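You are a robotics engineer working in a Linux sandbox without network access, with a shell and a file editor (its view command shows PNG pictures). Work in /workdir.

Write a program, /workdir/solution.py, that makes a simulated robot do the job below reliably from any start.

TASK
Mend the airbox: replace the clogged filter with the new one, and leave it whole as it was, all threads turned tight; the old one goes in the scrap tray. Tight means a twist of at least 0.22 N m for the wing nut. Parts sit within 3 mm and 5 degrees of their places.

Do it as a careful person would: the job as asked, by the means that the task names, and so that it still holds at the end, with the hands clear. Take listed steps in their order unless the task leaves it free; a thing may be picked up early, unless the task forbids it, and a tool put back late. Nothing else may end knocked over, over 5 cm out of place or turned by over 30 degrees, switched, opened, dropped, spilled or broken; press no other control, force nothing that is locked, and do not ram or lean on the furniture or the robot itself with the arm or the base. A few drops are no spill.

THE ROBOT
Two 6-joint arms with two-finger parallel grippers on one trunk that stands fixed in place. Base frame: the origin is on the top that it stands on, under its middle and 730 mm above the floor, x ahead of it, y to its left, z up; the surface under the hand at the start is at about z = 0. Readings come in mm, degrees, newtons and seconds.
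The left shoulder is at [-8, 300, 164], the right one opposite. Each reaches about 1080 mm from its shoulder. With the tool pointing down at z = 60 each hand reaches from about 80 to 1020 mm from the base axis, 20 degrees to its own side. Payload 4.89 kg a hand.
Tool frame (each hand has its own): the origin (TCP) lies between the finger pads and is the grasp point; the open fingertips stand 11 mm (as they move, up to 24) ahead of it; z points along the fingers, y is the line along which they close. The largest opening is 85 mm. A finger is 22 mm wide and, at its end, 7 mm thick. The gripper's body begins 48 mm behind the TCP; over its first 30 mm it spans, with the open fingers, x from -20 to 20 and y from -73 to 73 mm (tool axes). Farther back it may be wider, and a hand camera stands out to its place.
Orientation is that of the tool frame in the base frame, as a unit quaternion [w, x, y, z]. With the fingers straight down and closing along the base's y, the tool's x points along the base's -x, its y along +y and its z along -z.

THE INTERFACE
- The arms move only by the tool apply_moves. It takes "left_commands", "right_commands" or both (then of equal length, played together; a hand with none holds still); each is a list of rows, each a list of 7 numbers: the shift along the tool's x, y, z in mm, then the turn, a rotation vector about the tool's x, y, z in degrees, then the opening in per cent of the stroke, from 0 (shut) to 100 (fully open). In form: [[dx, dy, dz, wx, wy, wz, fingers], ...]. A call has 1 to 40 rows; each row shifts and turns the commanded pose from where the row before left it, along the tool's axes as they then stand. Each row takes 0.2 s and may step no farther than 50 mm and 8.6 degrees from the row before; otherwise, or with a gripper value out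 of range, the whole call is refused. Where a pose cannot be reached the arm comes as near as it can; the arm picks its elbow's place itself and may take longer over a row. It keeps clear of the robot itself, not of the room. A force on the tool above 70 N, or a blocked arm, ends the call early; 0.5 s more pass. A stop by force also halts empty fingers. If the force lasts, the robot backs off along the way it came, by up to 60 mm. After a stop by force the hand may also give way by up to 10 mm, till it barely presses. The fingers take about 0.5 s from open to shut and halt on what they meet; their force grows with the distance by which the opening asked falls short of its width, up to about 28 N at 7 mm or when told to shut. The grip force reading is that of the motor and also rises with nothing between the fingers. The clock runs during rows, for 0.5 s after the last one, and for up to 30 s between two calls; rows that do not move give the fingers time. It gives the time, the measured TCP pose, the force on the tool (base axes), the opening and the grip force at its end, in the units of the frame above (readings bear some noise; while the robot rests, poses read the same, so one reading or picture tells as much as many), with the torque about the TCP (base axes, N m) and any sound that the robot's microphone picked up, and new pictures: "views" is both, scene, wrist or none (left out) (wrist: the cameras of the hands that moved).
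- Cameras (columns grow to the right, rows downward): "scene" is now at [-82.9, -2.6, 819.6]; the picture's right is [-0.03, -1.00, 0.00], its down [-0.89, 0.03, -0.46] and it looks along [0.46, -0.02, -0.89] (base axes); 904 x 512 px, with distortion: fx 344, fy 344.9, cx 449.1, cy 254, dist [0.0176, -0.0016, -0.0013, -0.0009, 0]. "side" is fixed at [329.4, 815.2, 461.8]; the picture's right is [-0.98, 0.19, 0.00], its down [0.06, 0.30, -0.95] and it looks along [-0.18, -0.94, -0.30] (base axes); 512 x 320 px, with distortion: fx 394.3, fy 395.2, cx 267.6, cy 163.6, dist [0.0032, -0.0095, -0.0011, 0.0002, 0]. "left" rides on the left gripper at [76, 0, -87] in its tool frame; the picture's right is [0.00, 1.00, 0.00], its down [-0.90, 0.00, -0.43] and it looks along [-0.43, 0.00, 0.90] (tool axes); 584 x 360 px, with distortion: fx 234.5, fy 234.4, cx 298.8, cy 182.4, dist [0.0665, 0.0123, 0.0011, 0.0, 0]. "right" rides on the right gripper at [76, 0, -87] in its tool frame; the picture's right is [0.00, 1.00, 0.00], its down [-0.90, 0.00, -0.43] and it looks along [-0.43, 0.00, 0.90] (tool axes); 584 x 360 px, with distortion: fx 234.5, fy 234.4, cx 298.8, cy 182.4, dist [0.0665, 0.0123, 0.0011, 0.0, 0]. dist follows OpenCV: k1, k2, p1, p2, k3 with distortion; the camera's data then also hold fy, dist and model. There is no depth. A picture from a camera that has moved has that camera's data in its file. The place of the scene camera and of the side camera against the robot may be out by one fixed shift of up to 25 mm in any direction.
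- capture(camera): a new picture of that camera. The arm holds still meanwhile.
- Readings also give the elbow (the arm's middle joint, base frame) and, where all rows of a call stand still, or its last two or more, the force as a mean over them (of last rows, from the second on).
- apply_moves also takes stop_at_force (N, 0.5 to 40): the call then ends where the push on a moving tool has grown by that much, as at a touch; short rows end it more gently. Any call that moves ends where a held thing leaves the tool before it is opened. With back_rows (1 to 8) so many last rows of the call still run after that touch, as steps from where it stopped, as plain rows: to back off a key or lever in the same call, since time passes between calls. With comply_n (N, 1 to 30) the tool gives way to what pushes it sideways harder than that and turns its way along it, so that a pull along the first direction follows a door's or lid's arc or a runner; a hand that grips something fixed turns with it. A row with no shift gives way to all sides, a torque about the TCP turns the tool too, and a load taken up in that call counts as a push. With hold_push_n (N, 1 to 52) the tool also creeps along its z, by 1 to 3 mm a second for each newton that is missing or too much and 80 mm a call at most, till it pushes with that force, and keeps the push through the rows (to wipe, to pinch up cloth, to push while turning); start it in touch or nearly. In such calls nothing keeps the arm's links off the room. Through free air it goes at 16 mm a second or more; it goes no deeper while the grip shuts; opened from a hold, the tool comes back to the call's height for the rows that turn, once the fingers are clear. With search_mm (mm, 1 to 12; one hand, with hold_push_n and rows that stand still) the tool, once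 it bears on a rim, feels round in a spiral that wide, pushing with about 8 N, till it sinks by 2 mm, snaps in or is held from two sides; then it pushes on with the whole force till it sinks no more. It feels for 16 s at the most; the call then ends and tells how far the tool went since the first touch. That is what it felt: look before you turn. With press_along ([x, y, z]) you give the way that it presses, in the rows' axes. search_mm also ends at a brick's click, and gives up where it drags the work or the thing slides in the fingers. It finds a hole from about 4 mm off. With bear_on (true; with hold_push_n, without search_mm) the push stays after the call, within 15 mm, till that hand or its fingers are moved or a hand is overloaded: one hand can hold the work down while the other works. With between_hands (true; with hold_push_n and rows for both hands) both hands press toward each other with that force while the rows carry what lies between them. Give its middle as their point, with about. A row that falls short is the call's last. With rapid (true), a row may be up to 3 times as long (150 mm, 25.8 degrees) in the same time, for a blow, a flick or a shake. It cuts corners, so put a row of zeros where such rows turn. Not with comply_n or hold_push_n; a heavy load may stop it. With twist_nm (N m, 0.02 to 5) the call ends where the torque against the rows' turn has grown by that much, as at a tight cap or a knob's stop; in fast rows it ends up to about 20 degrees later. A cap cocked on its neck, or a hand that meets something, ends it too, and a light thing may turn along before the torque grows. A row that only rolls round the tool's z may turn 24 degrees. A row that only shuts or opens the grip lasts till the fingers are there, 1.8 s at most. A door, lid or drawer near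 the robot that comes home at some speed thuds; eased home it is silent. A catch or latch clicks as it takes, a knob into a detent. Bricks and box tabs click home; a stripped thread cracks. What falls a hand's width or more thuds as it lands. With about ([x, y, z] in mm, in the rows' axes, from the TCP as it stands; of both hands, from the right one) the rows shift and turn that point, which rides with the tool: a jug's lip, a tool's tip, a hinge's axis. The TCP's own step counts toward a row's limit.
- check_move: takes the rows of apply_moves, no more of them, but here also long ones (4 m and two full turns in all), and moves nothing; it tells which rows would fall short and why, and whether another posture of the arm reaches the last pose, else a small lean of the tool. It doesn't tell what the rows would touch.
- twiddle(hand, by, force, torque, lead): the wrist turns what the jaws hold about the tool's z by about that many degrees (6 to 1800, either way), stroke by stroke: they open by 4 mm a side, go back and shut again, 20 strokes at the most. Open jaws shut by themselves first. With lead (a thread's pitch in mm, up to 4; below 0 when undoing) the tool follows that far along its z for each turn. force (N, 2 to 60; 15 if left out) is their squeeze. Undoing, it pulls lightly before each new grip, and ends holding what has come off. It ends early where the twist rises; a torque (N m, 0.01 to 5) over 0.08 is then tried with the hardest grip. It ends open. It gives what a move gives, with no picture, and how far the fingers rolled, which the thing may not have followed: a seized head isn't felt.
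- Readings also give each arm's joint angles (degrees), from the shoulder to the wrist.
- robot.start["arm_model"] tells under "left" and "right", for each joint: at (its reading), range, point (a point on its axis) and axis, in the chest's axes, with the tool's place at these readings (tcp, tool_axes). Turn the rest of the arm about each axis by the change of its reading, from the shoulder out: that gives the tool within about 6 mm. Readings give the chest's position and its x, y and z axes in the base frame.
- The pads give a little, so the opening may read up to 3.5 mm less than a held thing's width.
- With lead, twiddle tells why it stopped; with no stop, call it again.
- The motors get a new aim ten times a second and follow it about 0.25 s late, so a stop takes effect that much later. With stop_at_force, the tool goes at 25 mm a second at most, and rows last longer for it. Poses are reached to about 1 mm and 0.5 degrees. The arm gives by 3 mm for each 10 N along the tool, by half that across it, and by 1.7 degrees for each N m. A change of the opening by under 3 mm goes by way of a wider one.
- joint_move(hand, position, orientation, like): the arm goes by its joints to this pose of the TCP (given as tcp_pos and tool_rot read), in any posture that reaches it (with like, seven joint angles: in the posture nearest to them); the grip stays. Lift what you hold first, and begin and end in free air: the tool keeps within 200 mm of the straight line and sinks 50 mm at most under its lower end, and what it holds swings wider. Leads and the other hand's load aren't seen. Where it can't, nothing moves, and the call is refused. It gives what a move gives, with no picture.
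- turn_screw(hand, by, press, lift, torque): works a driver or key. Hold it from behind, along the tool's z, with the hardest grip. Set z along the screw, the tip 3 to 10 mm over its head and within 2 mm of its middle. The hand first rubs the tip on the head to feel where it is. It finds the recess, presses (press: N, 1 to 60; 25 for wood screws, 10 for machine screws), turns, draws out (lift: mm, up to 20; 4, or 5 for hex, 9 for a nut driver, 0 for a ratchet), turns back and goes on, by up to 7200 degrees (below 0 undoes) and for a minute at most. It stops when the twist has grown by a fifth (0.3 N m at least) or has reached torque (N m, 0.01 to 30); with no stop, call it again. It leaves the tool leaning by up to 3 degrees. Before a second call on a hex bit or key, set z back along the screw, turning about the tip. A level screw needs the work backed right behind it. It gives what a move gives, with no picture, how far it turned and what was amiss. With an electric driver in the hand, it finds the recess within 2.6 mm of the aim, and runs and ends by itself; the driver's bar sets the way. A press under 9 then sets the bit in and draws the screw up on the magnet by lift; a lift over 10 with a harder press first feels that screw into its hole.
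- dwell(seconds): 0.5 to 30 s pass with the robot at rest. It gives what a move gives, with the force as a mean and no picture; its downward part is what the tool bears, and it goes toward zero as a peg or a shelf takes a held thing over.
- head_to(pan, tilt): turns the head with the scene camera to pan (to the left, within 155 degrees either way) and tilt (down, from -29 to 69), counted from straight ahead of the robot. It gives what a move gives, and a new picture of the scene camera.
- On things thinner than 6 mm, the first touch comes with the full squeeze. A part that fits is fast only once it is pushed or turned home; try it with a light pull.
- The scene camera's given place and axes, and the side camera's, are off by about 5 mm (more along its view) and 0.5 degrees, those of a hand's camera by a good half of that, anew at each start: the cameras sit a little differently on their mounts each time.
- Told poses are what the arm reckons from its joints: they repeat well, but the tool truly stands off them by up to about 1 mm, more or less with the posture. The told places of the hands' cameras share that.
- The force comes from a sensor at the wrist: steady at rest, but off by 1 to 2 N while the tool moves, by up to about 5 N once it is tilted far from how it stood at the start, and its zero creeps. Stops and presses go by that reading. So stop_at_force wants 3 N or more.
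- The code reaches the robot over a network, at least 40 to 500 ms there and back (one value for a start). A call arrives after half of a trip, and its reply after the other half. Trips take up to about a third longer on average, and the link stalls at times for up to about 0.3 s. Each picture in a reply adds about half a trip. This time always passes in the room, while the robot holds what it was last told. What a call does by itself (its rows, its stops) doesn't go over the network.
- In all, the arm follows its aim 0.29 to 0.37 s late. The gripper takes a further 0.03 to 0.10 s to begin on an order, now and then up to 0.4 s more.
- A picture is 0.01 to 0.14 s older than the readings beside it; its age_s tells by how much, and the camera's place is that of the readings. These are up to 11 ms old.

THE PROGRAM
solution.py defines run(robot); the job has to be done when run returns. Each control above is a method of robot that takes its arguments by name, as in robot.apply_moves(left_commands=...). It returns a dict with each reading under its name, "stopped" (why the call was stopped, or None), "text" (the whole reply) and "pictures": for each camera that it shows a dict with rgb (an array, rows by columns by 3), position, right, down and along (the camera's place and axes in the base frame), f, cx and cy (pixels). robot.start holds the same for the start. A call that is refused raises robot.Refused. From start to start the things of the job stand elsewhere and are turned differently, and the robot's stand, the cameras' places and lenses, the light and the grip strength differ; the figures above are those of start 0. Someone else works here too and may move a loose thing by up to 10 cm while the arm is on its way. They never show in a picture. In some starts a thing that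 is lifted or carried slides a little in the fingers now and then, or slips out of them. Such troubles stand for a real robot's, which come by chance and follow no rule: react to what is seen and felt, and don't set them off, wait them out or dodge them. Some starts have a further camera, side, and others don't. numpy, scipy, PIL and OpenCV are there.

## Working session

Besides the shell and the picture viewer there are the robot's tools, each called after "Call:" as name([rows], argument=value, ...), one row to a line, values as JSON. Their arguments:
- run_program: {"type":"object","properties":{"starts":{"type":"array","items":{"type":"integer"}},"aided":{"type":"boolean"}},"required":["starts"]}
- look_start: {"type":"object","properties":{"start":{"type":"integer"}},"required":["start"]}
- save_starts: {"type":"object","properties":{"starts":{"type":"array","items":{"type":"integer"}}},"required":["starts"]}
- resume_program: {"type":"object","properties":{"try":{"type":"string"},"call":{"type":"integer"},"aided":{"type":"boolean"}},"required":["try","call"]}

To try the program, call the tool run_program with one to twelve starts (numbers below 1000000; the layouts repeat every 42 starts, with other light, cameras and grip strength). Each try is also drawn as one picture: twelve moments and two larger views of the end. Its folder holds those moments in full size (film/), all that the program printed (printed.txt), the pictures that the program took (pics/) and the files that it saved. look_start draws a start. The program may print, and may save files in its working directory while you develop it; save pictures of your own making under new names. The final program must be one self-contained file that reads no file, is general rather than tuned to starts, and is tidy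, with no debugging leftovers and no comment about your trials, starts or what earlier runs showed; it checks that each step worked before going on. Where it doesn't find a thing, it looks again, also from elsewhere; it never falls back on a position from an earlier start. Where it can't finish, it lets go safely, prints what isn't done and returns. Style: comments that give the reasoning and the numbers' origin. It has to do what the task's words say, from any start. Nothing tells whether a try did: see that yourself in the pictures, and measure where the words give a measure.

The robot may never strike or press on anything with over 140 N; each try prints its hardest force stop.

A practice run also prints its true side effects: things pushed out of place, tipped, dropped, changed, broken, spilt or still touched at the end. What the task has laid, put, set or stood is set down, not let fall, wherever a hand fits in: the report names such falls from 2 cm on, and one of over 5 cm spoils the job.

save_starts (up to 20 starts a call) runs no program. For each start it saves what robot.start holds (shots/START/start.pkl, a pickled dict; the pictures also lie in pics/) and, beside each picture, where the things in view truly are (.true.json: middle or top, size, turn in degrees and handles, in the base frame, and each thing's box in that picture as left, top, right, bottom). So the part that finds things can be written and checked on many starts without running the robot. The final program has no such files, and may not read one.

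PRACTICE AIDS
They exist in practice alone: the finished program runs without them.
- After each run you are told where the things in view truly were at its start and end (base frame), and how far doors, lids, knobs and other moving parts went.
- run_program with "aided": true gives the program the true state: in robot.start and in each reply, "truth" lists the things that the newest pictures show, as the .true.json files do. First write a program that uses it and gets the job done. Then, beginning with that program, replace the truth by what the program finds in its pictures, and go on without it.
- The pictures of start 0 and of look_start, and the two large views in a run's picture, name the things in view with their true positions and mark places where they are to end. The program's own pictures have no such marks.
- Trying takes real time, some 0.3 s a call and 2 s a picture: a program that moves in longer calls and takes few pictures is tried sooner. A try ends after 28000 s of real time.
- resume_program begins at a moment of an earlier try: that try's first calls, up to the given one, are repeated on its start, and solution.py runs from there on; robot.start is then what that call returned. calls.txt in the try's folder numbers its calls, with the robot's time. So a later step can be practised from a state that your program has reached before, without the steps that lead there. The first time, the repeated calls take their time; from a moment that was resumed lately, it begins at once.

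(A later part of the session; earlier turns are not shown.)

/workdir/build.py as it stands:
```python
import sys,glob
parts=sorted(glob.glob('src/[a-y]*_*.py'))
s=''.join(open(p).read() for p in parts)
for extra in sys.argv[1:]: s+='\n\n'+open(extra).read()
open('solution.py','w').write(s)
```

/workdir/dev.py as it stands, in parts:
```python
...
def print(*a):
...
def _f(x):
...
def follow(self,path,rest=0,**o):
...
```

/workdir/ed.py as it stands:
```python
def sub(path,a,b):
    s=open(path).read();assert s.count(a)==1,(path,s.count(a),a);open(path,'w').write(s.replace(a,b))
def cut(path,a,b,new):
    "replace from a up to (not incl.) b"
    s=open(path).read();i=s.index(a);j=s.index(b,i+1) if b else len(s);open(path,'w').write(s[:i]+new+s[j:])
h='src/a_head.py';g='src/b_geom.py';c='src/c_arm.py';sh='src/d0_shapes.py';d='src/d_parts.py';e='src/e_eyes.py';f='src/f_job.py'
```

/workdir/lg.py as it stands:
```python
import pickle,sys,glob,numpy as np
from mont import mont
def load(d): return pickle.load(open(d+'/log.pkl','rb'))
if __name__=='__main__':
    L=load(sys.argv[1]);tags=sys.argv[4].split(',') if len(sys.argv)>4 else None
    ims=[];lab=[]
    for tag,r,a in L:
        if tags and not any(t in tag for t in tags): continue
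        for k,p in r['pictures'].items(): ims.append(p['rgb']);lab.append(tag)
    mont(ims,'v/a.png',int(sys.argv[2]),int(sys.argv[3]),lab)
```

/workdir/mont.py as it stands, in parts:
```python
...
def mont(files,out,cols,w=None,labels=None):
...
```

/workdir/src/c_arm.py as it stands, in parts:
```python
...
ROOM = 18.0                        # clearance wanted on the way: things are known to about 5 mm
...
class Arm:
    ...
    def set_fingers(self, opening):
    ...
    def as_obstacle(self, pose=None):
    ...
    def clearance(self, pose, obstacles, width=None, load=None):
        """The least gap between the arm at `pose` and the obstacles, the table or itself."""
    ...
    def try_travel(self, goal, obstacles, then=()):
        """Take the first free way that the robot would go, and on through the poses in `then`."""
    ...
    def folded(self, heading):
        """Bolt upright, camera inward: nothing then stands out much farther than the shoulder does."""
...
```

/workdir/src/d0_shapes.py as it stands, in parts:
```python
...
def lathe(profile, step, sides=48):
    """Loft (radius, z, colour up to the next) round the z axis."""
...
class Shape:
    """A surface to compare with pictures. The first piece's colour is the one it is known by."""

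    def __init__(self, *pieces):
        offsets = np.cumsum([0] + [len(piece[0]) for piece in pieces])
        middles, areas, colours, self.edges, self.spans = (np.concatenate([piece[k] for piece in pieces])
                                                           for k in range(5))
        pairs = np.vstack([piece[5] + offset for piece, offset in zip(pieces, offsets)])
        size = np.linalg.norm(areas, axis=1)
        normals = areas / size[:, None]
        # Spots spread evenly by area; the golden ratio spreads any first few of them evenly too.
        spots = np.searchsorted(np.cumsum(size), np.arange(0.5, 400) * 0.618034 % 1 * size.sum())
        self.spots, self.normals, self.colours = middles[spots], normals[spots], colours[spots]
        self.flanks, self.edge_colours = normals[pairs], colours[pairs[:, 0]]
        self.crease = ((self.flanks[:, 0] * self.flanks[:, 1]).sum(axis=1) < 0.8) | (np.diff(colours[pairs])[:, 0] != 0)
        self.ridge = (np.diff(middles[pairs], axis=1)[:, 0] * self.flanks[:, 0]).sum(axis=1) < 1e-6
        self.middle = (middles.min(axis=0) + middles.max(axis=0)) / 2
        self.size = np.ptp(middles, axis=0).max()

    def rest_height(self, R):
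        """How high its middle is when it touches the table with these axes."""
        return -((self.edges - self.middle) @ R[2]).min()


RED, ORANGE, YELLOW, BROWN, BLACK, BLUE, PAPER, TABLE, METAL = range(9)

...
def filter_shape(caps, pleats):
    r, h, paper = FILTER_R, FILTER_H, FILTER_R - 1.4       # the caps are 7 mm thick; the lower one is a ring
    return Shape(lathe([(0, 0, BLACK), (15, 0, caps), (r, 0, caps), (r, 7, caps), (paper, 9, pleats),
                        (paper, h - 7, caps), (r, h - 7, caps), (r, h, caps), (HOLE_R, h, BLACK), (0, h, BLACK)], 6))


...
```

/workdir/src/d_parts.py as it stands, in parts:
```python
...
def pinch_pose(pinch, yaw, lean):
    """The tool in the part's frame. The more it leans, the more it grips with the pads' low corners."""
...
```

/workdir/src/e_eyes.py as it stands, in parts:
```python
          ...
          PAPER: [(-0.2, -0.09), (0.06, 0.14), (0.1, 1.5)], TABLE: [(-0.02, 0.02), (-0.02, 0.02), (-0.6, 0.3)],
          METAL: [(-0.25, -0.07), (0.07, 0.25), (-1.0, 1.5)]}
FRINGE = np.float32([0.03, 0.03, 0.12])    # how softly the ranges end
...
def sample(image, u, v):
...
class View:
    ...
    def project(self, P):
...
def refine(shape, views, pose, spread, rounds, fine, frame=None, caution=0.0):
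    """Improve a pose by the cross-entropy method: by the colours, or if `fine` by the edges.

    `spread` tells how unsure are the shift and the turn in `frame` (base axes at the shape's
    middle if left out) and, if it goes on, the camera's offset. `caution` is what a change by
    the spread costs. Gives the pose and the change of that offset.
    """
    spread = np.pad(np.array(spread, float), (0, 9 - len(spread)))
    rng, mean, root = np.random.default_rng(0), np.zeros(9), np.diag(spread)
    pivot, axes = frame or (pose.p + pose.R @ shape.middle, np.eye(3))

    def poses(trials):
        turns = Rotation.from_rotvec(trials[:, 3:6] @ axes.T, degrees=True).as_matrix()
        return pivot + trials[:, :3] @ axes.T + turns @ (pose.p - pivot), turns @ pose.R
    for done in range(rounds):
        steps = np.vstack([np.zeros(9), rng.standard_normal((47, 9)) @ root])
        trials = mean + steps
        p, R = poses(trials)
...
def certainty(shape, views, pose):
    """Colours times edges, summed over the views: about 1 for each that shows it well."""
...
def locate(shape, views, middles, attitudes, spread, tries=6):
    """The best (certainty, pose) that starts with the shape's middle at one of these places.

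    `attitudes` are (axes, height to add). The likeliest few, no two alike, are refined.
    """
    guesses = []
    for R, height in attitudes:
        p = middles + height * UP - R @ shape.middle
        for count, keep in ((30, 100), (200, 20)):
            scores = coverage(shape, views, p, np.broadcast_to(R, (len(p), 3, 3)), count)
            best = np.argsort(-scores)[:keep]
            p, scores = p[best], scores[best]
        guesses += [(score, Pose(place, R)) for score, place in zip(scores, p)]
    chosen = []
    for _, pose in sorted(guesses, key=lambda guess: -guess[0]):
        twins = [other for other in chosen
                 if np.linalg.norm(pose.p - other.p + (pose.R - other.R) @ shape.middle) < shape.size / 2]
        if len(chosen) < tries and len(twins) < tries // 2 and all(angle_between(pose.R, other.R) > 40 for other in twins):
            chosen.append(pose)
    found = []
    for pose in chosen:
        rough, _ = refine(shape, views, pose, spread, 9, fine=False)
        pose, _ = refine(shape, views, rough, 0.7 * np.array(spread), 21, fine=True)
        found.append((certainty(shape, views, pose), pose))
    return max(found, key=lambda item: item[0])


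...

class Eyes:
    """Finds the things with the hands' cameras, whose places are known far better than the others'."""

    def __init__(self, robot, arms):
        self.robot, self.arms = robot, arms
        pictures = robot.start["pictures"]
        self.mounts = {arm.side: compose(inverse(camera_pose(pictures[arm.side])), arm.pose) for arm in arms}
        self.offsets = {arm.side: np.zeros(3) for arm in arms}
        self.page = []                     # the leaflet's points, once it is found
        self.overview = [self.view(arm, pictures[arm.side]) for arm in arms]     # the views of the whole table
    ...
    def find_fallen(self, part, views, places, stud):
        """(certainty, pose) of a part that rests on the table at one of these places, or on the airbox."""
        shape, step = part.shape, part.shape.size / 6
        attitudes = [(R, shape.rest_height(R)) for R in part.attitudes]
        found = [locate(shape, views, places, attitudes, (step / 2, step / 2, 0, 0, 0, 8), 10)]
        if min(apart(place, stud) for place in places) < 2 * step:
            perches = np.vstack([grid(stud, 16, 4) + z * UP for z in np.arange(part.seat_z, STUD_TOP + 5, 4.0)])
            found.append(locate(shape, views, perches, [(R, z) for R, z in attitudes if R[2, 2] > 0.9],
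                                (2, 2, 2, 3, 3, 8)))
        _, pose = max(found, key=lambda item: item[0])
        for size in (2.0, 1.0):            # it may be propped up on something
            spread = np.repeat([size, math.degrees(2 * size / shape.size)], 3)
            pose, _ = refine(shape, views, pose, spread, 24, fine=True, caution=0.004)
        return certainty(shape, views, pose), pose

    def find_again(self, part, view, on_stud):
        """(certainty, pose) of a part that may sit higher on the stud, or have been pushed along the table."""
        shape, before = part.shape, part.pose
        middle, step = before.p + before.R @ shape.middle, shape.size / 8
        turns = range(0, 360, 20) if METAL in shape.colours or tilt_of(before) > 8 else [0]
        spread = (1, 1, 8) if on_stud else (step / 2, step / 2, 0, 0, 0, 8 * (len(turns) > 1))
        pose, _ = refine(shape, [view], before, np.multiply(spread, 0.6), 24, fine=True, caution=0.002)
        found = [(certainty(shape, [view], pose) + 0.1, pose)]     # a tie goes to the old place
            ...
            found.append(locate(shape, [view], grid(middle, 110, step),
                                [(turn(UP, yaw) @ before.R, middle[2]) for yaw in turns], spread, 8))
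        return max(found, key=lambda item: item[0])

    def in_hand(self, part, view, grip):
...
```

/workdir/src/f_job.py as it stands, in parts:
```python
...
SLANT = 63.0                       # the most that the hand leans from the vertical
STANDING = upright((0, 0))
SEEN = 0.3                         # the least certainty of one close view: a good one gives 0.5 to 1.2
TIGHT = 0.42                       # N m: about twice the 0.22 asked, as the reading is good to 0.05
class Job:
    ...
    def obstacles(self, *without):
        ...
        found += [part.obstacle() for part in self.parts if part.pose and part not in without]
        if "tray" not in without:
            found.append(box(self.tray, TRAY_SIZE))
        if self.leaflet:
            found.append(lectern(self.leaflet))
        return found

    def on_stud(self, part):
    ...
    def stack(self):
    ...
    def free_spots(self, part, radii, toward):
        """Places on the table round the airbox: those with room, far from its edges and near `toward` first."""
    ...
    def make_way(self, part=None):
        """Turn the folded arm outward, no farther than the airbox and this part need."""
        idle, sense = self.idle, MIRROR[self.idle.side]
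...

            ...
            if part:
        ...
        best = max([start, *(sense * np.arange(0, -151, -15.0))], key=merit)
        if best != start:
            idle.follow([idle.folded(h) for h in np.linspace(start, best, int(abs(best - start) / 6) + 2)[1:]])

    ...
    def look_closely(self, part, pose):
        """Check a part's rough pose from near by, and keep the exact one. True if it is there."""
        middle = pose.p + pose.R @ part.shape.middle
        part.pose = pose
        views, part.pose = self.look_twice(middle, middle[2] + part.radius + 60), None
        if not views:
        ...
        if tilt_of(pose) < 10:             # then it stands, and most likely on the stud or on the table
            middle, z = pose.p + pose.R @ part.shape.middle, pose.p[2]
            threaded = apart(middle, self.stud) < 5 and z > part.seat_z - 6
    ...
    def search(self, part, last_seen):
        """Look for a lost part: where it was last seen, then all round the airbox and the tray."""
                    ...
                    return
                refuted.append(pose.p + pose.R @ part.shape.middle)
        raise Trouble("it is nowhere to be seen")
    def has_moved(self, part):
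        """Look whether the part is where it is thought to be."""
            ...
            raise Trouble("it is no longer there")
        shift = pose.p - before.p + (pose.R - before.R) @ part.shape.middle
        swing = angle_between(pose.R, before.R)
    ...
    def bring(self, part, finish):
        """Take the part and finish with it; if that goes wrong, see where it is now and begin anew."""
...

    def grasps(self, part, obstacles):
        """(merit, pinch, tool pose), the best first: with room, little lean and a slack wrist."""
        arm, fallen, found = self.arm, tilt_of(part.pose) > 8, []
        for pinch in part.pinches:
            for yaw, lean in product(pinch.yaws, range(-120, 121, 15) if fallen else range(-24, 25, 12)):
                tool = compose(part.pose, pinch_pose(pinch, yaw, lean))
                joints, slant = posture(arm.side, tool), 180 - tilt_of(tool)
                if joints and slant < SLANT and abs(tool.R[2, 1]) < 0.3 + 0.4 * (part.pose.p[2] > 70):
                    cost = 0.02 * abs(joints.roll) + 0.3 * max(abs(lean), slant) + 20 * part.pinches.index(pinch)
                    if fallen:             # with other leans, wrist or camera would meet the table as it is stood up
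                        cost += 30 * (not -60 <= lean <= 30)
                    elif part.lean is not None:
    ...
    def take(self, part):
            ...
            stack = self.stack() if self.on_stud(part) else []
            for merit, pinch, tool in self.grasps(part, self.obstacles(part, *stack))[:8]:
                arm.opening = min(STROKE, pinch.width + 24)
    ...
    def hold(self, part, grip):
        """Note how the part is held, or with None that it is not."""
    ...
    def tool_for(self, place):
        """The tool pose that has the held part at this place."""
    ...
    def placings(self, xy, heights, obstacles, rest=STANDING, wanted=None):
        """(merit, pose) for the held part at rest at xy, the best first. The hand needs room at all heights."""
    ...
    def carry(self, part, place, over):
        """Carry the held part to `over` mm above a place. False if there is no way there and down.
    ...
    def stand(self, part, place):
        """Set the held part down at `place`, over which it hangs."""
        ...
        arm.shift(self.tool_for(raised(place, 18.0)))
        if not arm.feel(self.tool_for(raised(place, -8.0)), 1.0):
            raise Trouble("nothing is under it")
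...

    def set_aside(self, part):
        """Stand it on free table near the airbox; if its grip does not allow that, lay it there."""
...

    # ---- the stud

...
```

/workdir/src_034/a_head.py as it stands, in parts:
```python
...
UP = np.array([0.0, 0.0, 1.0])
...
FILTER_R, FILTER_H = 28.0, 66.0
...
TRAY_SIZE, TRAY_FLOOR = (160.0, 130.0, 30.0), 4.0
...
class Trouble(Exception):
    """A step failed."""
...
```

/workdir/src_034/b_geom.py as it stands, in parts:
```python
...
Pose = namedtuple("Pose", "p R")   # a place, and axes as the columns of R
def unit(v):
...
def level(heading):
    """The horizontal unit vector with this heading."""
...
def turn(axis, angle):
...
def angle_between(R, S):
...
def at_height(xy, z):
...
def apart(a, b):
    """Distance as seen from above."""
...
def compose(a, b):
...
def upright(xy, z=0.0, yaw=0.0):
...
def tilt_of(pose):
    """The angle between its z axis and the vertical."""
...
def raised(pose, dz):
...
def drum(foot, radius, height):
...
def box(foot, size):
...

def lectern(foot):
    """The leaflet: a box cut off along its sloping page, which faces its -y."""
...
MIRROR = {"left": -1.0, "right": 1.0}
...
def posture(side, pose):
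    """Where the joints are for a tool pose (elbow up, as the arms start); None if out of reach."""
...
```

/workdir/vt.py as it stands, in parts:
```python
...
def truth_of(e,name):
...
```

```bash
cd /workdir && cp -r src src_035 && cat > x2.py <<'EOF'
from ed import *
# shapes
sub(sh,"RED, ORANGE, YELLOW, BROWN, BLACK, BLUE, PAPER, TABLE, METAL = range(9)","RED, ORANGE, YELLOW, BROWN, BLACK, HOLLOW, BLUE, PAPER, TABLE, METAL = range(10)")
sub(sh,"lathe([(0, 0, BLACK), (15, 0, caps)","lathe([(0, 0, HOLLOW), (15, 0, caps)")
sub(sh,"""    def rest_height(self, R):""","""    def middle_at(self, pose):
        return pose.p + pose.R @ self.middle

    def rest_height(self, R):""")
sub(sh,'"""A surface to compare with pictures. The first piece\'s colour is the one it is known by."""','"""A coloured surface to compare with pictures."""')
sub(e,"""          METAL: [(-0.25, -0.07), (0.07, 0.25), (-1.0, 1.5)]}""","""          METAL: [(-0.25, -0.07), (0.07, 0.25), (-1.0, 1.5)], HOLLOW: [(-0.25, 0.4), (-1.2, 0.2), (-4, -0.1)]}""")
sub(e,"frame or (pose.p + pose.R @ shape.middle, np.eye(3))","frame or (shape.middle_at(pose), np.eye(3))")
sub(e,"""        twins = [other for other in chosen
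                 if np.linalg.norm(pose.p - other.p + (pose.R - other.R) @ shape.middle) < shape.size / 2]""",
"""        twins = [other for other in chosen
                 if np.linalg.norm(shape.middle_at(pose) - shape.middle_at(other)) < shape.size / 2]""")
sub(e,"""class Eyes:
""",'''def right_way_round(shape, views, pose):
    """A filter's outline is the same end for end, but its top is closed and its foot a ring round a hollow."""
    rings = np.array([[r * level(h) for h in range(0, 360, 15)] for r in (9.5, 21.5)])
    for view, z in product(views if HOLLOW in shape.colours else (), (0.0, FILTER_H)):
        end = pose.p + z * pose.R[:, 2]
        u, v = view.project(end + rings @ pose.R.T)
        if unit(view.position - end) @ unit(end - shape.middle_at(pose)) > 0.4 and sample(view.open, u, v).mean() > 0.8:
            inner, outer = np.median(sample(view.tint, u, v), axis=1)
            closed = np.linalg.norm(inner - outer) < 0.35      # under 0.15 on the top, over 0.7 on the foot
            return pose if closed == (z > 0) else compose(pose, Pose(FILTER_H * UP, turn(level(0), 180)))
    return pose


class Eyes:
''')
sub(e,"""        return certainty(shape, views, pose), pose

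    def find_again""","""        return certainty(shape, views, pose), right_way_round(shape, views, pose)

    def find_again""")
sub(e,"""        middle, step = before.p + before.R @ shape.middle, shape.size / 8
        turns = range(0, 360, 20) if""","""        middle, step = shape.middle_at(before), shape.size / 8
        turns = range(-80, 81, 20) if""")
sub(e,"""spread, 8))
        return max(found, key=lambda item: item[0])""","""spread, 8))
        sure, pose = max(found, key=lambda item: item[0])
        return sure, right_way_round(shape, [view], pose)""")
# job
sub(f,"""        if "tray" not in without:
            found.append(box(self.tray, TRAY_SIZE))
""","""        found.append((walls if "tray" in without else box)(self.tray, TRAY_SIZE))
""")
sub(g,"""def lectern(foot):""",'''def walls(foot, size):
    """Only the rim of a box, which is 5 mm thick."""
    outer, inner = box(foot, size), box(raised(foot, -500), (size[0] - 10, size[1] - 10, 1000))
    return lambda P: np.maximum(outer(P), -inner(P))


def lectern(foot):''')
cut(f,'''        """Turn the folded arm outward''','''        if best != start:''','''        """Turn the folded arm, no farther than the airbox and this part need, and not into the leaflet."""
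        idle, sense = self.idle, MIRROR[self.idle.side]
        start = posture(idle.side, idle.aim).heading
        airbox = [drum(upright(self.stud), 135, 330), drum(upright(self.stud), 85, 600)]

        def leaflet_gap(heading):
            return min(ROOM, idle.clearance(idle.folded(heading), [lectern(self.leaflet)], 0.0)) if self.leaflet else ROOM

        def merit(heading):
            room = idle.clearance(idle.folded(heading), airbox, 0.0) - 4
            if part:
                in_the_way = [idle.as_obstacle(idle.folded(heading))]
                room = min([room] + [m for m, *_ in self.grasps(part, part.pose, in_the_way)[:1]])
            return min(room, ROOM + 6) - 0.04 * abs(heading - start)
        outward = [h for h in sense * np.arange(0, -151, -15.0)
                   if min(map(leaflet_gap, np.linspace(start, h, 12))) > leaflet_gap(start) - 2]
        best = max([start, *outward], key=merit)
''')
sub(f,"""        middle = pose.p + pose.R @ part.shape.middle
        part.pose = pose""","""        middle = part.shape.middle_at(pose)
        part.pose = pose""")
sub(f,"middle, z = pose.p + pose.R @ part.shape.middle, pose.p[2]","middle, z = part.shape.middle_at(pose), pose.p[2]")
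sub(f,"refuted.append(pose.p + pose.R @ part.shape.middle)","refuted.append(part.shape.middle_at(pose))")
cut(f,"        shift = pose.p - before.p + (pose.R","        part.pose = pose\n        if part is self.nut","""        shift = np.linalg.norm(part.shape.middle_at(pose) - part.shape.middle_at(before))
        # One view places a standing part to 1.5 mm; the nut, a fallen part or a height on the stud only to 3.5 mm.
        rough = on_stud or part is self.nut or tilt_of(before) > 8
        if shift < (4.0 if rough else 2.0) and angle_between(pose.R, before.R) < 8:
            return False
""")
sub(f,'''    def grasps(self, part, obstacles):
        """(merit, pinch, tool pose), the best first: with room, little lean and a slack wrist."""
        arm, fallen, found = self.arm, tilt_of(part.pose) > 8, []''','''    def grasps(self, part, pose, obstacles):
        """(merit, pinch, tool pose) for a part at `pose`, the best first: with room, little lean and a slack wrist."""
        arm, fallen, found = self.arm, tilt_of(pose) > 8, []''')
sub(f,"tool = compose(part.pose, pinch_pose(pinch, yaw, lean))","tool = compose(pose, pinch_pose(pinch, yaw, lean))")
sub(f,"0.4 * (part.pose.p[2] > 70)","0.4 * (pose.p[2] > 70)")
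sub(f,"self.grasps(part, self.obstacles(part, *stack))[:8]","self.grasps(part, part.pose, self.obstacles(part, *stack, \"tray\"))[:8]")
sub(f,"raised(place, -8.0)), 1.0):","raised(place, -20.0)), 1.0):")
cut(f,"    def set_aside(self, part):","    # ---- the stud",'''    def rests(self, part):
        """The ways to put the held part down: standing or, where its grip does not allow that, lying."""
        R = min((turn(self.grip.R[1], angle) for angle in (90, -90)), key=lambda R: R[2] @ self.grip.R[2])
        return STANDING, Pose(part.shape.rest_height(R) * UP - R @ part.shape.middle, R)

    def set_aside(self, part):
        """Put it on free table near the airbox; if lying, then so that the next grip can stand it up."""
        obstacles, spots = self.obstacles(), self.free_spots(part, range(170, 311, 20), self.stud)
        if part is self.nut and self.on_stud(self.cover) and self.old in self.stack():
            spots = sorted(spots, key=lambda spot: apart(spot, spots[0]) < 130)        # the best is kept for the cover
        for rest, spot in product(self.rests(part), spots[:50]):
            for merit, place in self.placings(spot, (0, 45), obstacles, rest)[:1 if rest is STANDING else 6]:
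                handy = rest is STANDING or any(m > -AWKWARD / 2 for m, *_ in self.grasps(part, place, obstacles))
                if merit > ROOM and handy and self.carry(part, place, 35.0):
                    self.stand(part, place)
                    self.has_moved(part)
                    return
        raise Trouble("there is no free place for it")

    def scrap(self, part):
        """Put it in the tray, a little off the middle if that gives the arm more room."""
        spots = [self.tray.p] + [self.tray.p + 20 * level(h) for h in range(0, 360, 45)]
        for rest in self.rests(part):
            options = [(merit - 0.1 * apart(spot, self.tray.p), place) for spot in spots
                       for merit, place in self.placings(spot, (TRAY_FLOOR, 50), self.obstacles("tray"), rest)[:2]]
            for _, place in sorted(options, key=lambda option: -option[0]):
                if self.carry(part, place, 44.0):
                    self.stand(part, place)
                    if self.has_moved(part) and apart(part.shape.middle_at(part.pose), self.tray.p) > 45:
                        raise Trouble("it is not in the tray")
                    return
        raise Trouble("the tray is out of reach")

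''')
sub(f,"cost += 30 * (not -60 <= lean <= 30)","cost += AWKWARD * (not -60 <= lean <= 30)")
sub(f,"STANDING = upright((0, 0))\n","AWKWARD = 30.0                     # what a grip that cannot stand a fallen part up is marked down by, in mm of room\nSTANDING = upright((0, 0))\n")
EOF
python3 x2.py && grep -n "grasps(" src/f_job.py && cat plan.py
```

```text
128:                room = min([room] + [m for m, *_ in self.grasps(part, part.pose, in_the_way)[:1]])
241:    def grasps(self, part, pose, obstacles):
271:            for merit, pinch, tool in self.grasps(part, part.pose, self.obstacles(part, *stack, "tray"))[:8]:
387:                handy = rest is STANDING or any(m > -AWKWARD / 2 for m, *_ in self.grasps(part, place, obstacles))
FIRST=1;PLAN=[3,3,3,3];HEIGHT=(15,30);TILT=(45,60)
```

```bash
cd /workdir && cat > x3.py <<'EOF'
from ed import *
sub(f,"""                handy = rest is STANDING or any(m > -AWKWARD / 2 for m, *_ in self.grasps(part, place, obstacles))
                if merit > ROOM and handy and self.carry(part, place, 35.0):
""","""                if merit > ROOM and (rest is STANDING or is_handy(place)) and self.carry(part, place, 35.0):
""")
sub(f,"""        for rest, spot in product(self.rests(part), spots[:50]):
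""","""
        def is_handy(place):
            return any(merit > -AWKWARD / 2 for merit, *_ in self.grasps(part, place, obstacles))
        for rest, spot in product(self.rests(part), spots[:50]):
""")
EOF
python3 x3.py
cat > dev_drop.py <<'EOF'
# forced drops: PLAN = {step index: [part indices dropped before it]}
import random
def drop(self, part):
    rnd=self.rnd;arm=self.arm
    for _ in range(600):
        spot=at_height(self.stud,0)+rnd.uniform(110,300)*level(rnd.uniform(0,360))
        if min(*(spot[:2]-self.table[0]),*(self.table[1]-spot[:2]))<(170 if part is not self.nut else 110): continue
        h=rnd.uniform(*HEIGHT);tilt=rnd.uniform(68,82) if part is not self.nut else rnd.uniform(45,59)
        if part is self.nut: h+=25
        R=turn(level(rnd.uniform(0,360)),tilt)@turn(UP,rnd.uniform(0,360))
        place=Pose(at_height(spot,h+part.shape.rest_height(R))-R@part.shape.middle,R)
        tool=self.tool_for(place)
        if 180-tilt_of(tool)<60 and abs(tool.R[2,1])<0.4 and arm.clearance(tool,self.obstacles(),85)>8 and arm.try_travel(tool,self.obstacles()): break
    else: raise Trouble('no drop place')
    print('  DROP',part.name,_f(place))
    self.hold(part,None);arm.set_fingers(85);arm.follow([],rest=10)
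    self.search(part,spot)
    print('DROPPED',part.name,'found',_f(part.pose))
_steps=Job.steps
def steps(self):
    s=_steps(self);out=[]
    self.rnd=random.Random(int(abs(self.arms[0].pose.p.sum()+self.arms[1].pose.p.sum())*10)+int(self.eyes.overview[0].picture['rgb'].sum()))
    def one(k):
        part=self.parts[k];lean=part.lean
        for _ in range(4):
            if part.pose is not None and tilt_of(part.pose)<8: break
            self.bring(part,self.set_aside)
            print('RESTORED',part.name,_f(part.pose))
        if k: part.lean=24
        self.bring(part,lambda p:drop(self,p));part.lean=lean
    for i,step in enumerate(s[:LAST]):
        out+=[('drop',lambda k=k:one(k)) for k in PLAN.get(i,[])]+[step]
    return out
Job.steps=steps
EOF
echo 'PLAN={1:[0,0,0],2:[1],3:[2],4:[3]};HEIGHT=(8,20);LAST=7' > plan.py; python3 build.py dev.py dev_drop.py plan.py && python3 -c "import solution"
```

```text
(no output)
```

Call:
run_program(starts=[2,3,17,7], aided=true)

```text
start 2: the program ran to its end; ended at 580 s after 284 calls; force stops 0; side effects: none; picture: runs/036_start2/film.png
truly, at the start (base frame, mm): new filter middle [277.0, -133.0, 33.0], turned 151.0 degrees; airbox cover middle [130.0, -100.0, 121.0], turned -90.0 degrees; wing nut middle [130.0, -100.0, 174.0], turned -90.0 degrees; scrap tray top [140.0, 230.0, 4.0], turned -90.0 degrees; leaflet middle [468.0, -135.0, 133.0], turned -84.0 degrees
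truly, at the end (base frame, mm): new filter middle [277.0, -133.0, 33.0], turned 151.0 degrees; airbox cover middle [130.0, -100.0, 121.0], turned -90.0 degrees; wing nut middle [341.0, 2.0, 5.0], turned 40.0 degrees; scrap tray top [140.0, 230.0, 4.0], turned -90.0 degrees; leaflet middle [471.0, -136.0, 133.0], turned -84.0 degrees; scrap tray middle [140.0, 230.0, 15.0], turned -90.0 degrees
DROPPED wing nut found [331.3   9.2   6.3]/y42/t90
wing nut: there is no way to it
wing nut: the fingers met something on their way down
wing nut: there is no way to it
wing nut: there is no way to it
wing nut: there is no way to it
wing nut: there is no way to it
wing nut: there is no way to it
wing nut: there is no way to it
wing nut: there is no way to it
wing nut: there is no way to it
wing nut: there is no way to it
wing nut: there is no way to it
Stopped: the wing nut could not be handled. Not done: drop; drop; take the wing nut off; drop; take the cover off; drop; put the clogged filter in the tray; drop; fit the new filter; fit the cover; screw the wing nut on tight

start 3: the program ran to its end; ended at 727 s after 364 calls; force stops 0; side effects: none; picture: runs/036_start3/film.png
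truly, at the start (base frame, mm): new filter middle [275.0, 251.0, 33.0], turned 131.0 degrees; airbox cover middle [170.0, 100.0, 121.0], turned 90.0 degrees; wing nut middle [170.0, 100.0, 174.0], turned 90.0 degrees; scrap tray top [160.0, -230.0, 4.0], turned 90.0 degrees
truly, at the end (base frame, mm): new filter middle [275.0, 251.0, 33.0], turned 131.0 degrees; airbox cover middle [170.0, 100.0, 121.0], turned 90.0 degrees; wing nut middle [254.0, -184.0, 5.0], turned -134.0 degrees; scrap tray top [160.0, -230.0, 4.0], turned 90.0 degrees; scrap tray middle [160.0, -230.0, 15.0], turned 90.0 degrees
DROPPED wing nut found [ 247.9 -177.9    8.3]/y45/t110
wing nut: the fingers met something on their way down
wing nut: the fingers met something on their way down
wing nut: the fingers met something on their way down
wing nut: the fingers met something on their way down
wing nut: the fingers met something on their way down
wing nut: the fingers met something on their way down
wing nut: the fingers met something on their way down
wing nut: the fingers met something on their way down
wing nut: the fingers met something on their way down
wing nut: the fingers met something on their way down
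wing nut: the fingers met something on their way down
wing nut: the fingers met something on their way down
Stopped: the wing nut could not be handled. Not done: drop; drop; take the wing nut off; drop; take the cover off; drop; put the clogged filter in the tray; drop; fit the new filter; fit the cover; screw the wing nut on tight

start 17: the program ran to its end; ended at 701 s after 361 calls; force stops 0; side effects: none; picture: runs/036_start17/film.png
truly, at the start (base frame, mm): new filter middle [381.0, 193.0, 33.0], turned 7.0 degrees; airbox cover middle [370.0, 0.0, 121.0], turned 90.0 degrees; wing nut middle [370.0, 0.0, 174.0], turned 90.0 degrees; scrap tray top [360.0, -330.0, 4.0], turned 90.0 degrees; scrap tray middle [360.0, -330.0, 15.0], turned 90.0 degrees; leaflet middle [171.0, 83.0, 133.0], turned 87.0 degrees
truly, at the end (base frame, mm): new filter middle [381.0, 193.0, 33.0], turned 7.0 degrees; airbox cover middle [370.0, 0.0, 121.0], turned 90.0 degrees; wing nut middle [284.0, 220.0, 10.0], turned -106.0 degrees; scrap tray top [360.0, -330.0, 4.0], turned 90.0 degrees; leaflet middle [168.0, 82.0, 133.0], turned 88.0 degrees
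DROPPED wing nut found [286.1 219.8   0.8]/y69/t10
wing nut: the fingers met something on their way down
wing nut: the fingers met something on their way down
wing nut: it is no longer there
wing nut: it is no longer there
wing nut: it is no longer there
wing nut: it is no longer there
wing nut: it is no longer there
wing nut: it is no longer there
wing nut: it is no longer there
wing nut: it is no longer there
wing nut: it is no longer there
wing nut: it is no longer there
Stopped: the wing nut could not be handled. Not done: drop; drop; take the wing nut off; drop; take the cover off; drop; put the clogged filter in the tray; drop; fit the new filter; fit the cover; screw the wing nut on tight

start 7: the program ran to its end; ended at 769 s after 323 calls; force stops 0; side effects: none; picture: runs/036_start7/film.png
truly, at the start (base frame, mm): new filter middle [289.0, -202.0, 33.0], turned 63.0 degrees; airbox cover middle [130.0, -100.0, 121.0], turned -90.0 degrees; wing nut middle [130.0, -100.0, 174.0], turned -90.0 degrees; scrap tray top [140.0, 230.0, 4.0], turned -90.0 degrees; leaflet middle [477.0, -33.0, 133.0], turned -79.0 degrees
truly, at the end (base frame, mm): new filter middle [289.0, -203.0, 33.0], turned 63.0 degrees; airbox cover middle [130.0, -100.0, 121.0], turned -90.0 degrees; wing nut middle [243.0, -129.0, 5.0], turned 12.0 degrees; scrap tray top [140.0, 230.0, 4.0], turned -90.0 degrees; leaflet middle [477.0, -33.0, 133.0], turned -79.0 degrees; scrap tray middle [140.0, 230.0, 15.0], turned -90.0 degrees
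DROPPED wing nut found [ 242.  -118.7    9.4]/y10/t108
wing nut: the fingers met something on their way down
wing nut: it is no longer there
wing nut: it is no longer there
wing nut: it is no longer there
wing nut: it is no longer there
wing nut: it is no longer there
wing nut: it is no longer there
wing nut: it is no longer there
wing nut: the fingers met something on their way down
wing nut: it is no longer there
wing nut: it is no longer there
wing nut: it is no longer there
Stopped: the wing nut could not be handled. Not done: drop; drop; take the wing nut off; drop; take the cover off; drop; put the clogged filter in the tray; drop; fit the new filter; fit the cover; screw the wing nut on tight
```

```bash
cd /workdir; for s in 3 7 17 2; do echo == $s; grep -v is_on_thread runs/036_start$s/out.txt | sed -n '/DROP wing/,$p' | head -30 | cut -c1-200; done
```

```text
== 3
  DROP wing nut [ 226.3 -159.9   47.1]/y44/t47
   264.4 #11 find_fallen wing nut . . [170.1  99.9 194.3] -> (1.60, [ 247.2 -177.8    7. ]/y46/t109) 
   276.2 #13 find_fallen wing nut . . [170.1  99.9 194.3] -> (2.20, [ 247.9 -177.9    8.3]/y45/t110) 
   276.2 #13 look_closely wing nut [ 247.2 -177.8    7. ]/y46/t109 -> True @[ 253.6 -184.3   84.3]/y114/t179 w85.1 r-90 F[ 0.5 -0.1  0.2] T0.01
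   276.2 #13 search wing nut [ 232.1 -156.3    0. ] -> None @[ 253.6 -184.3   84.3]/y114/t179 w85.1 r-90 F[ 0.5 -0.1  0.2] T0.01
DROPPED wing nut found [ 247.9 -177.9    8.3]/y45/t110
   276.2 #13 make_way wing nut -> None @[ 253.6 -184.3   84.3]/y114/t179 w85.1 r-90 F[ 0.5 -0.1  0.2] T0.01
   280.6 #14 find_again wing nut . False -> (1.57, [ 248.2 -178.4    8.3]/y46/t110) 
   stop 287.1 [ 282.3 -212.1   20.5]/y134/t130 stopped in row 6 (right hand): the force on the tool changed by as much as was asked; the  []
   287.1 #14 take wing nut -> RAISED @[ 282.3 -212.1   20.5]/y134/t130 w61.9 r-25 F[1.4 0.3 0. ] T0.33
wing nut: the fingers met something on their way down
   291.9 #14 let_go wing nut -> [ 247.9 -177.9    8.3] @[ 312.6 -241.7   55.5]/y135/t130 w84.0 r-22 F[ 2.1  0.7 -1.8] T0.31
   304.1 #16 find_fallen wing nut . . [170.1  99.9 194.3] -> (1.84, [ 247.8 -177.4    8.3]/y45/t110) 
   316.0 #18 find_fallen wing nut . . [170.1  99.9 194.3] -> (2.19, [ 247.7 -177.9    7.3]/y45/t109) 
   316.0 #18 look_closely wing nut [ 247.8 -177.4    8.3]/y45/t110 -> True @[ 254.2 -184.3   84.3]/y114/t180 w84.0 r-90 F[ 0.2  0.4 -0.2] T0.01
   316.0 #18 search wing nut [ 247.9 -177.9    8.3] -> None @[ 254.2 -184.3   84.3]/y114/t180 w84.0 r-90 F[ 0.2  0.4 -0.2] T0.01
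   316.0 #18 make_way wing nut -> None @[ 254.2 -184.3   84.3]/y114/t180 w84.0 r-90 F[ 0.2  0.4 -0.2] T0.01
   320.3 #19 find_again wing nut . False -> (1.52, [ 247.9 -178.1    7.3]/y45/t109) 
   stop 324.1 [ 282.7 -211.4   20.5]/y135/t131 stopped in row 6 (right hand): the force on the tool changed by as much as was asked; the  []
   324.1 #19 take wing nut -> RAISED @[ 282.7 -211.4   20.5]/y135/t131 w61.9 r-26 F[ 2.2  1.  -0.8] T0.38
wing nut: the fingers met something on their way down
   328.9 #19 let_go wing nut -> [ 247.7 -177.9    7.3] @[ 312.6 -240.3   56.7]/y135/t131 w84.0 r-23 F[ 2.9  0.2 -1.7] T0.33
   341.1 #21 find_fallen wing nut . . [170.1  99.9 194.3] -> (1.83, [ 247.6 -177.3    6.2]/y45/t110) 
   352.7 #23 find_fallen wing nut . . [170.1  99.9 194.3] -> (2.13, [ 247.7 -177.9    7.7]/y45/t110) 
   352.7 #23 look_closely wing nut [ 247.6 -177.3    6.2]/y45/t110 -> True @[ 254.5 -183.4   82.6]/y115/t180 w84.0 r-90 F[ 0.7  1.1 -0.1] T0.01
   352.7 #23 search wing nut [ 247.7 -177.9    7.3] -> None @[ 254.5 -183.4   82.6]/y115/t180 w84.0 r-90 F[ 0.7  1.1 -0.1] T0.01
   352.7 #23 make_way wing nut -> None @[ 254.5 -183.4   82.6]/y115/t180 w84.0 r-90 F[ 0.7  1.1 -0.1] T0.01
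   357.1 #24 find_again wing nut . False -> (1.55, [ 248.  -178.     7.7]/y46/t110) 
   stop 366.4 [ 282.9 -212.6   20.3]/y135/t130 stopped in row 5 (right hand): the force on the tool changed by as much as was asked; the  []
   366.4 #24 take wing nut -> RAISED @[ 282.9 -212.6   20.3]/y135/t130 w61.9 r-25 F[1.2 0.5 0.5] T0.39
== 7
  DROP wing nut [ 256.5 -105.5   45.1]/y25/t48
   267.5 #11 find_fallen wing nut . . [129.9 -99.8 194.8] -> (0.67, [ 241.8 -118.8    8. ]/y12/t116) 
   281.6 #13 find_fallen wing nut . . [129.9 -99.8 194.8] -> (1.01, [ 242.  -118.7    9.4]/y10/t108) 
   281.6 #13 look_closely wing nut [ 241.8 -118.8    8. ]/y12/t116 -> True @[ 243.5 -127.   122.9]/y32/t180 w85.1 r-90 F[-0.1  0.1  0.4] T0.0
   281.6 #13 search wing nut [259.9 -99.5   0. ] -> None @[ 243.5 -127.   122.9]/y32/t180 w85.1 r-90 F[-0.1  0.1  0.4] T0.0
DROPPED wing nut found [ 242.  -118.7    9.4]/y10/t108
   281.6 #13 make_way wing nut -> None @[ 243.5 -127.   122.9]/y32/t180 w85.1 r-90 F[-0.1  0.1  0.4] T0.0
   290.6 #14 find_again wing nut . False -> (0.39, [ 241.5 -119.5    9.4]/y13/t108) 
   stop 297.9 [ 248.8 -147.1   24.1]/y99/t161 stopped in row 8 (left hand): the force on the tool changed by as much as was asked; the c []
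   297.9 #14 take wing nut -> RAISED @[ 248.8 -147.1   24.1]/y99/t161 w62.5 r-21 F[-1.2 -1.3  0.7] T-0.06
wing nut: the fingers met something on their way down
   303.2 #14 let_go wing nut -> [ 242.  -118.7    9.4] @[ 257.  -163.5   76.5]/y99/t161 w85.1 r-21 F[-0.5 -0.7 -0.3] T-0.07
   317.7 #16 find_fallen wing nut . . [129.9 -99.8 194.8] -> (0.98, [ 241.3 -118.3    6. ]/y12/t99) 
   331.6 #18 find_fallen wing nut . . [129.9 -99.8 194.8] -> (1.27, [ 240.3 -119.1    7.6]/y14/t105) 
   331.6 #18 look_closely wing nut [ 241.3 -118.3    6. ]/y12/t99 -> True @[ 242.9 -127.8  123.3]/y32/t180 w85.1 r-90 F[ 0.4 -0.2 -0.3] T0.0
   331.6 #18 search wing nut [ 242.  -118.7    9.4] -> None @[ 242.9 -127.8  123.3]/y32/t180 w85.1 r-90 F[ 0.4 -0.2 -0.3] T0.0
   331.6 #18 make_way wing nut -> None @[ 242.9 -127.8  123.3]/y32/t180 w85.1 r-90 F[ 0.4 -0.2 -0.3] T0.0
   338.6 #19 find_again wing nut . False -> (0.14, [ 241.2 -119.1    7.6]/y12/t105) 
   338.6 #19 take wing nut -> RAISED @[ 249.7 -160.1   75.5]/y104/t165 w62.5 r-14 F[-0.2 -0.4  0.3] T0.0
wing nut: it is no longer there
   345.0 #19 let_go wing nut -> [ 240.3 -119.1    7.6] @[ 252.4 -173.9  128.1]/y104/t165 w85.1 r-14 F[-0.6 -0.5 -0.6] T-0.04
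   359.3 #21 find_fallen wing nut . . [129.9 -99.8 194.8] -> (0.79, [ 241.4 -118.6    8.5]/y12/t110) 
   373.3 #23 find_fallen wing nut . . [129.9 -99.8 194.8] -> (1.15, [ 241.2 -119.     7.9]/y12/t105) 
   373.3 #23 look_closely wing nut [ 241.4 -118.6    8.5]/y12/t110 -> True @[ 244.  -127.3  124. ]/y32/t180 w85.1 r-90 F[ 0.2  0.2 -0.3] T-0.02
   373.3 #23 search wing nut [ 240.3 -119.1    7.6] -> None @[ 244.  -127.3  124. ]/y32/t180 w85.1 r-90 F[ 0.2  0.2 -0.3] T-0.02
   373.3 #23 make_way wing nut -> None @[ 244.  -127.3  124. ]/y32/t180 w85.1 r-90 F[ 0.2  0.2 -0.3] T-0.02
   380.0 #24 find_again wing nut . False -> (0.13, [ 240.8 -119.     7.9]/y13/t105) 
   380.0 #24 take wing nut -> RAISED @[ 251.2 -160.6   75. ]/y102/t164 w62.5 r-16 F[-0.3 -0.8  0.3] T-0.01
wing nut: it is no longer there
   386.6 #24 let_go wing nut -> [ 241.2 -119.     7.9] @[ 254.1 -174.7  127.6]/y102/t165 w85.1 r-16 F[-0.3 -0.8 -0.6] T-0.03
== 17
  DROP wing nut [306.9 231.7  47.1]/y159/t50
   240.9 #11 find_fallen wing nut . . [369.9  -0.1 194.5] -> (0.67, [284.7 220.6  -3. ]/y74/t4) 
   252.7 #13 find_fallen wing nut . . [369.9  -0.1 194.5] -> (0.81, [286.1 219.8   0.8]/y69/t10) 
   252.7 #13 look_closely wing nut [284.7 220.6  -3. ]/y74/t4 -> True @[284.  222.  125.8]/y150/t180 w84.8 r-90 F[ 0.7 -1.   0.2] T0.01
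   252.7 #13 search wing nut [311.8 226.5   0. ] -> None @[284.  222.  125.8]/y150/t180 w84.8 r-90 F[ 0.7 -1.   0.2] T0.01
DROPPED wing nut found [286.1 219.8   0.8]/y69/t10
   252.7 #13 make_way wing nut -> None @[284.  222.  125.8]/y150/t180 w84.8 r-90 F[ 0.7 -1.   0.2] T0.01
   262.9 #14 find_again wing nut . False -> (0.48, [285.5 220.    0.8]/y70/t10) 
   stop 267.2 [280.1 225.7  47. ]/y-21/t170 stopped in row 8 (right hand): the force on the tool changed by as much as was asked; the  []
   267.2 #14 take wing nut -> RAISED @[280.1 225.7  47. ]/y-21/t170 w61.9 r96 F[ 0.6 -0.8  0.7] T0.0
wing nut: the fingers met something on their way down
   272.1 #14 let_go wing nut -> [286.1 219.8   0.8] @[272.9 232.4 101.8]/y-21/t170 w84.0 r95 F[ 0.4 -0.6  0. ] T-0.02
   282.7 #16 find_fallen wing nut . . [369.9  -0.1 194.5] -> (0.66, [285.  221.4  -0.7]/y74/t3) 
   294.5 #18 find_fallen wing nut . . [369.9  -0.1 194.5] -> (0.86, [285.3 219.5   1.4]/y70/t10) 
   294.5 #18 look_closely wing nut [285.  221.4  -0.7]/y74/t3 -> True @[284.2 221.7 127.9]/y-31/t180 w84.0 r90 F[ 0.2 -1.1 -0.2] T0.02
   294.5 #18 search wing nut [286.1 219.8   0.8] -> None @[284.2 221.7 127.9]/y-31/t180 w84.0 r90 F[ 0.2 -1.1 -0.2] T0.02
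   294.5 #18 make_way wing nut -> None @[284.2 221.7 127.9]/y-31/t180 w84.0 r90 F[ 0.2 -1.1 -0.2] T0.02
   303.1 #19 find_again wing nut . False -> (0.90, [284.5 220.8   0. ]/y72/t0) 
   stop 307.8 [286.6 220.5  39. ]/y160/t168 stopped in row 8 (right hand): the force on the tool changed by as much as was asked; the  []
   307.8 #19 take wing nut -> RAISED @[286.6 220.5  39. ]/y160/t168 w61.9 r-74 F[-0.7 -1.3 -1.1] T-0.01
wing nut: the fingers met something on their way down
   312.6 #19 let_go wing nut -> [284.5 220.9   0. ] @[296.7 216.5  93.3]/y160/t168 w84.0 r-74 F[-0.2 -1.5 -1.4] T-0.03
   323.2 #21 find_fallen wing nut . . [369.9  -0.1 194.5] -> (0.70, [284.7 221.5  -0.1]/y75/t2) 
   335.0 #23 find_fallen wing nut . . [369.9  -0.1 194.5] -> (0.95, [284.9 219.8   0.3]/y75/t5) 
   335.0 #23 look_closely wing nut [284.7 221.5  -0.1]/y75/t2 -> True @[284.7 222.  128.5]/y149/t180 w84.0 r-90 F[-0.2 -0.9 -0.1] T0.03
   335.0 #23 search wing nut [284.5 220.9   0. ] -> None @[284.7 222.  128.5]/y149/t180 w84.0 r-90 F[-0.2 -0.9 -0.1] T0.03
   335.0 #23 make_way wing nut -> None @[284.7 222.  128.5]/y149/t180 w84.0 r-90 F[-0.2 -0.9 -0.1] T0.03
   344.6 #24 find_again wing nut . False -> (0.38, [284.7 221.    0. ]/y75/t0) 
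   351.9 #25 find_again wing nut . False -> (0.24, [284.5 220.8   0. ]/y74/t0) 
   351.9 #25 take wing nut -> RAISED @[284.3 220.9  34.4]/y-15/t180 w61.9 r105 F[ 0.9 -0.9  1.3] T0.03
== 2
  DROP wing nut [311.4   6.7  43.9]/y104/t52
   235.1 #11 find_fallen wing nut . . [130.  -99.7 194.2] -> (1.77, [331.4   9.2   7.5]/y40/t94) 
   248.4 #13 find_fallen wing nut . . [130.  -99.7 194.2] -> (2.07, [331.3   9.2   6.3]/y42/t90) 
   248.4 #13 look_closely wing nut [331.4   9.2   7.5]/y40/t94 -> True @[337.6   2.2  86.3]/y49/t180 w85.3 r-90 F[ 0.2 -0.3 -0.1] T0.01
   248.4 #13 search wing nut [306.4  12.2   0. ] -> None @[337.6   2.2  86.3]/y49/t180 w85.3 r-90 F[ 0.2 -0.3 -0.1] T0.01
DROPPED wing nut found [331.3   9.2   6.3]/y42/t90
   248.4 #13 make_way wing nut -> None @[337.6   2.2  86.3]/y49/t180 w85.3 r-90 F[ 0.2 -0.3 -0.1] T0.01
   248.4 #13 take wing nut -> RAISED @[337.6   2.2  86.3]/y49/t180 w85.3 r-90 F[ 0.2 -0.3 -0.1] T0.01
wing nut: there is no way to it
   254.2 #13 let_go wing nut -> [331.3   9.2   6.3] @[336.9   2.2 141.5]/y49/t180 w85.3 r-90 F[-0.4 -0.2 -0.3] T-0.01
   264.1 #15 find_fallen wing nut . . [130.  -99.7 194.2] -> (1.93, [331.2   9.1   7.3]/y41/t93) 
   276.8 #17 find_fallen wing nut . . [130.  -99.7 194.2] -> (2.10, [331.1   9.1   6.7]/y43/t91) 
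   276.8 #17 look_closely wing nut [331.2   9.1   7.3]/y41/t93 -> True @[337.2   2.2  86.8]/y49/t180 w85.3 r-90 F[0.  0.1 0.2] T0.01
   276.8 #17 search wing nut [331.3   9.2   6.3] -> None @[337.2   2.2  86.8]/y49/t180 w85.3 r-90 F[0.  0.1 0.2] T0.01
   276.8 #17 make_way wing nut -> None @[337.2   2.2  86.8]/y49/t180 w85.3 r-90 F[0.  0.1 0.2] T0.01
   282.4 #18 find_again wing nut . False -> (0.37, [330.1   9.7   6.7]/y43/t91) 
   stop 287.0 [333.4  -1.5  33.1]/y126/t148 stopped in row 8 (left hand): the force on the tool changed by as much as was asked; the c []
   287.0 #18 take wing nut -> RAISED @[333.4  -1.5  33.1]/y126/t148 w62.3 r-6 F[ 0.6 -0.2 -0.5] T0.01
wing nut: the fingers met something on their way down
   291.8 #18 let_go wing nut -> [331.1   9.1   6.7] @[306.9  12.1  79.9]/y126/t148 w84.2 r-5 F[ 1.2 -0.4 -0.4] T0.0
   305.3 #20 find_fallen wing nut . . [130.  -99.7 194.2] -> (1.23, [333.4  10.5   8.9]/y39/t107) 
   317.9 #22 find_fallen wing nut . . [130.  -99.7 194.2] -> (1.73, [332.5   9.7   6.3]/y42/t96) 
   317.9 #22 look_closely wing nut [333.4  10.5   8.9]/y39/t107 -> True @[338.8   3.7  85.8]/y49/t180 w84.2 r-90 F[0.2 0.3 0.4] T0.0
   317.9 #22 search wing nut [331.1   9.1   6.7] -> None @[338.8   3.7  85.8]/y49/t180 w84.2 r-90 F[0.2 0.3 0.4] T0.0
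   317.9 #22 make_way wing nut -> None @[338.8   3.7  85.8]/y49/t180 w84.2 r-90 F[0.2 0.3 0.4] T0.0
   317.9 #22 take wing nut -> RAISED @[338.8   3.7  85.8]/y49/t180 w84.2 r-90 F[0.2 0.3 0.4] T0.0
wing nut: there is no way to it
   323.7 #22 let_go wing nut -> [332.5   9.7   6.3] @[338.4   3.8 141. ]/y49/t180 w84.2 r-90 F[ 0.  -0.4 -0.6] T0.0
   333.6 #24 find_fallen wing nut . . [130.  -99.7 194.2] -> (1.22, [333.2  10.5   9.8]/y39/t110) 
   346.3 #26 find_fallen wing nut . . [130.  -99.7 194.2] -> (1.60, [333.1   9.9   9.1]/y40/t105) 
```

```bash
cd /workdir && cat > t43.py <<'EOF'
from vt import *
ims=[];lab=[]
for s,ks in ((3,(12,13,14)),(7,(12,13,14)),(17,(12,13,14)),(2,(12,13,18))):
    L=load(f'runs/036_start{s}')
    for k in ks:
        ims.append(L[k][1]['pictures'][L[k][2]['side']]['rgb']);lab.append(f'{s}/{k} {L[k][0]}')
    print(truth_of(L[ks[0]],'wing nut'))
mont(ims[:12],'v/a.png',3,584,lab)
EOF
OMP_NUM_THREADS=1 python3 t43.py; sed -n '/^1[0-9][0-9] /p' runs/036_start3/calls.txt | head -0; grep -n "" runs/036_start3/calls.txt | sed -n '118,140p' | cut -c1-400
```

```text
{'name': 'wing nut', 'centre': [254.0, -184.0, 5.0], 'size': [38.0, 14.0, 19.0], 'yaw': -134.0, 'tilt': 112, 'foot_top_z': [-5.0, 15.0]}
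{'name': 'wing nut', 'centre': [243.0, -129.0, 5.0], 'size': [38.0, 14.0, 19.0], 'yaw': 12.0, 'tilt': 112, 'foot_top_z': [-5.0, 15.0]}
{'name': 'wing nut', 'centre': [284.0, 220.0, 10.0], 'size': [38.0, 14.0, 19.0], 'yaw': -106.0, 'tilt': 0, 'foot_top_z': [0.0, 19.0]}
{'name': 'wing nut', 'centre': [339.0, 1.0, 7.0], 'size': [38.0, 14.0, 19.0], 'yaw': 42.0, 'tilt': 92, 'foot_top_z': [-5.0, 19.0]}
118:118 238.2 s apply_moves
119:119 245.8 s apply_moves
120:120 247.8 s apply_moves
121:121 250.7 s apply_moves
122:122 250.8 s check_move
123:123 256.6 s apply_moves
124:124 256.8 s capture
125:125 257.0 s check_move
126:126 264.4 s apply_moves
127:127 264.6 s capture
128:128 265.9 s check_move
129:129 268.4 s apply_moves
130:130 268.5 s capture
131:131 268.8 s check_move
132:132 276.2 s apply_moves
133:133 276.3 s capture
134:134 277.4 s check_move
135:135 280.6 s apply_moves
136:136 280.7 s capture
137:137 282.5 s apply_moves
138:138 283.9 s apply_moves
139:139 285.3 s apply_moves
140:140 287.1 s apply_moves
```

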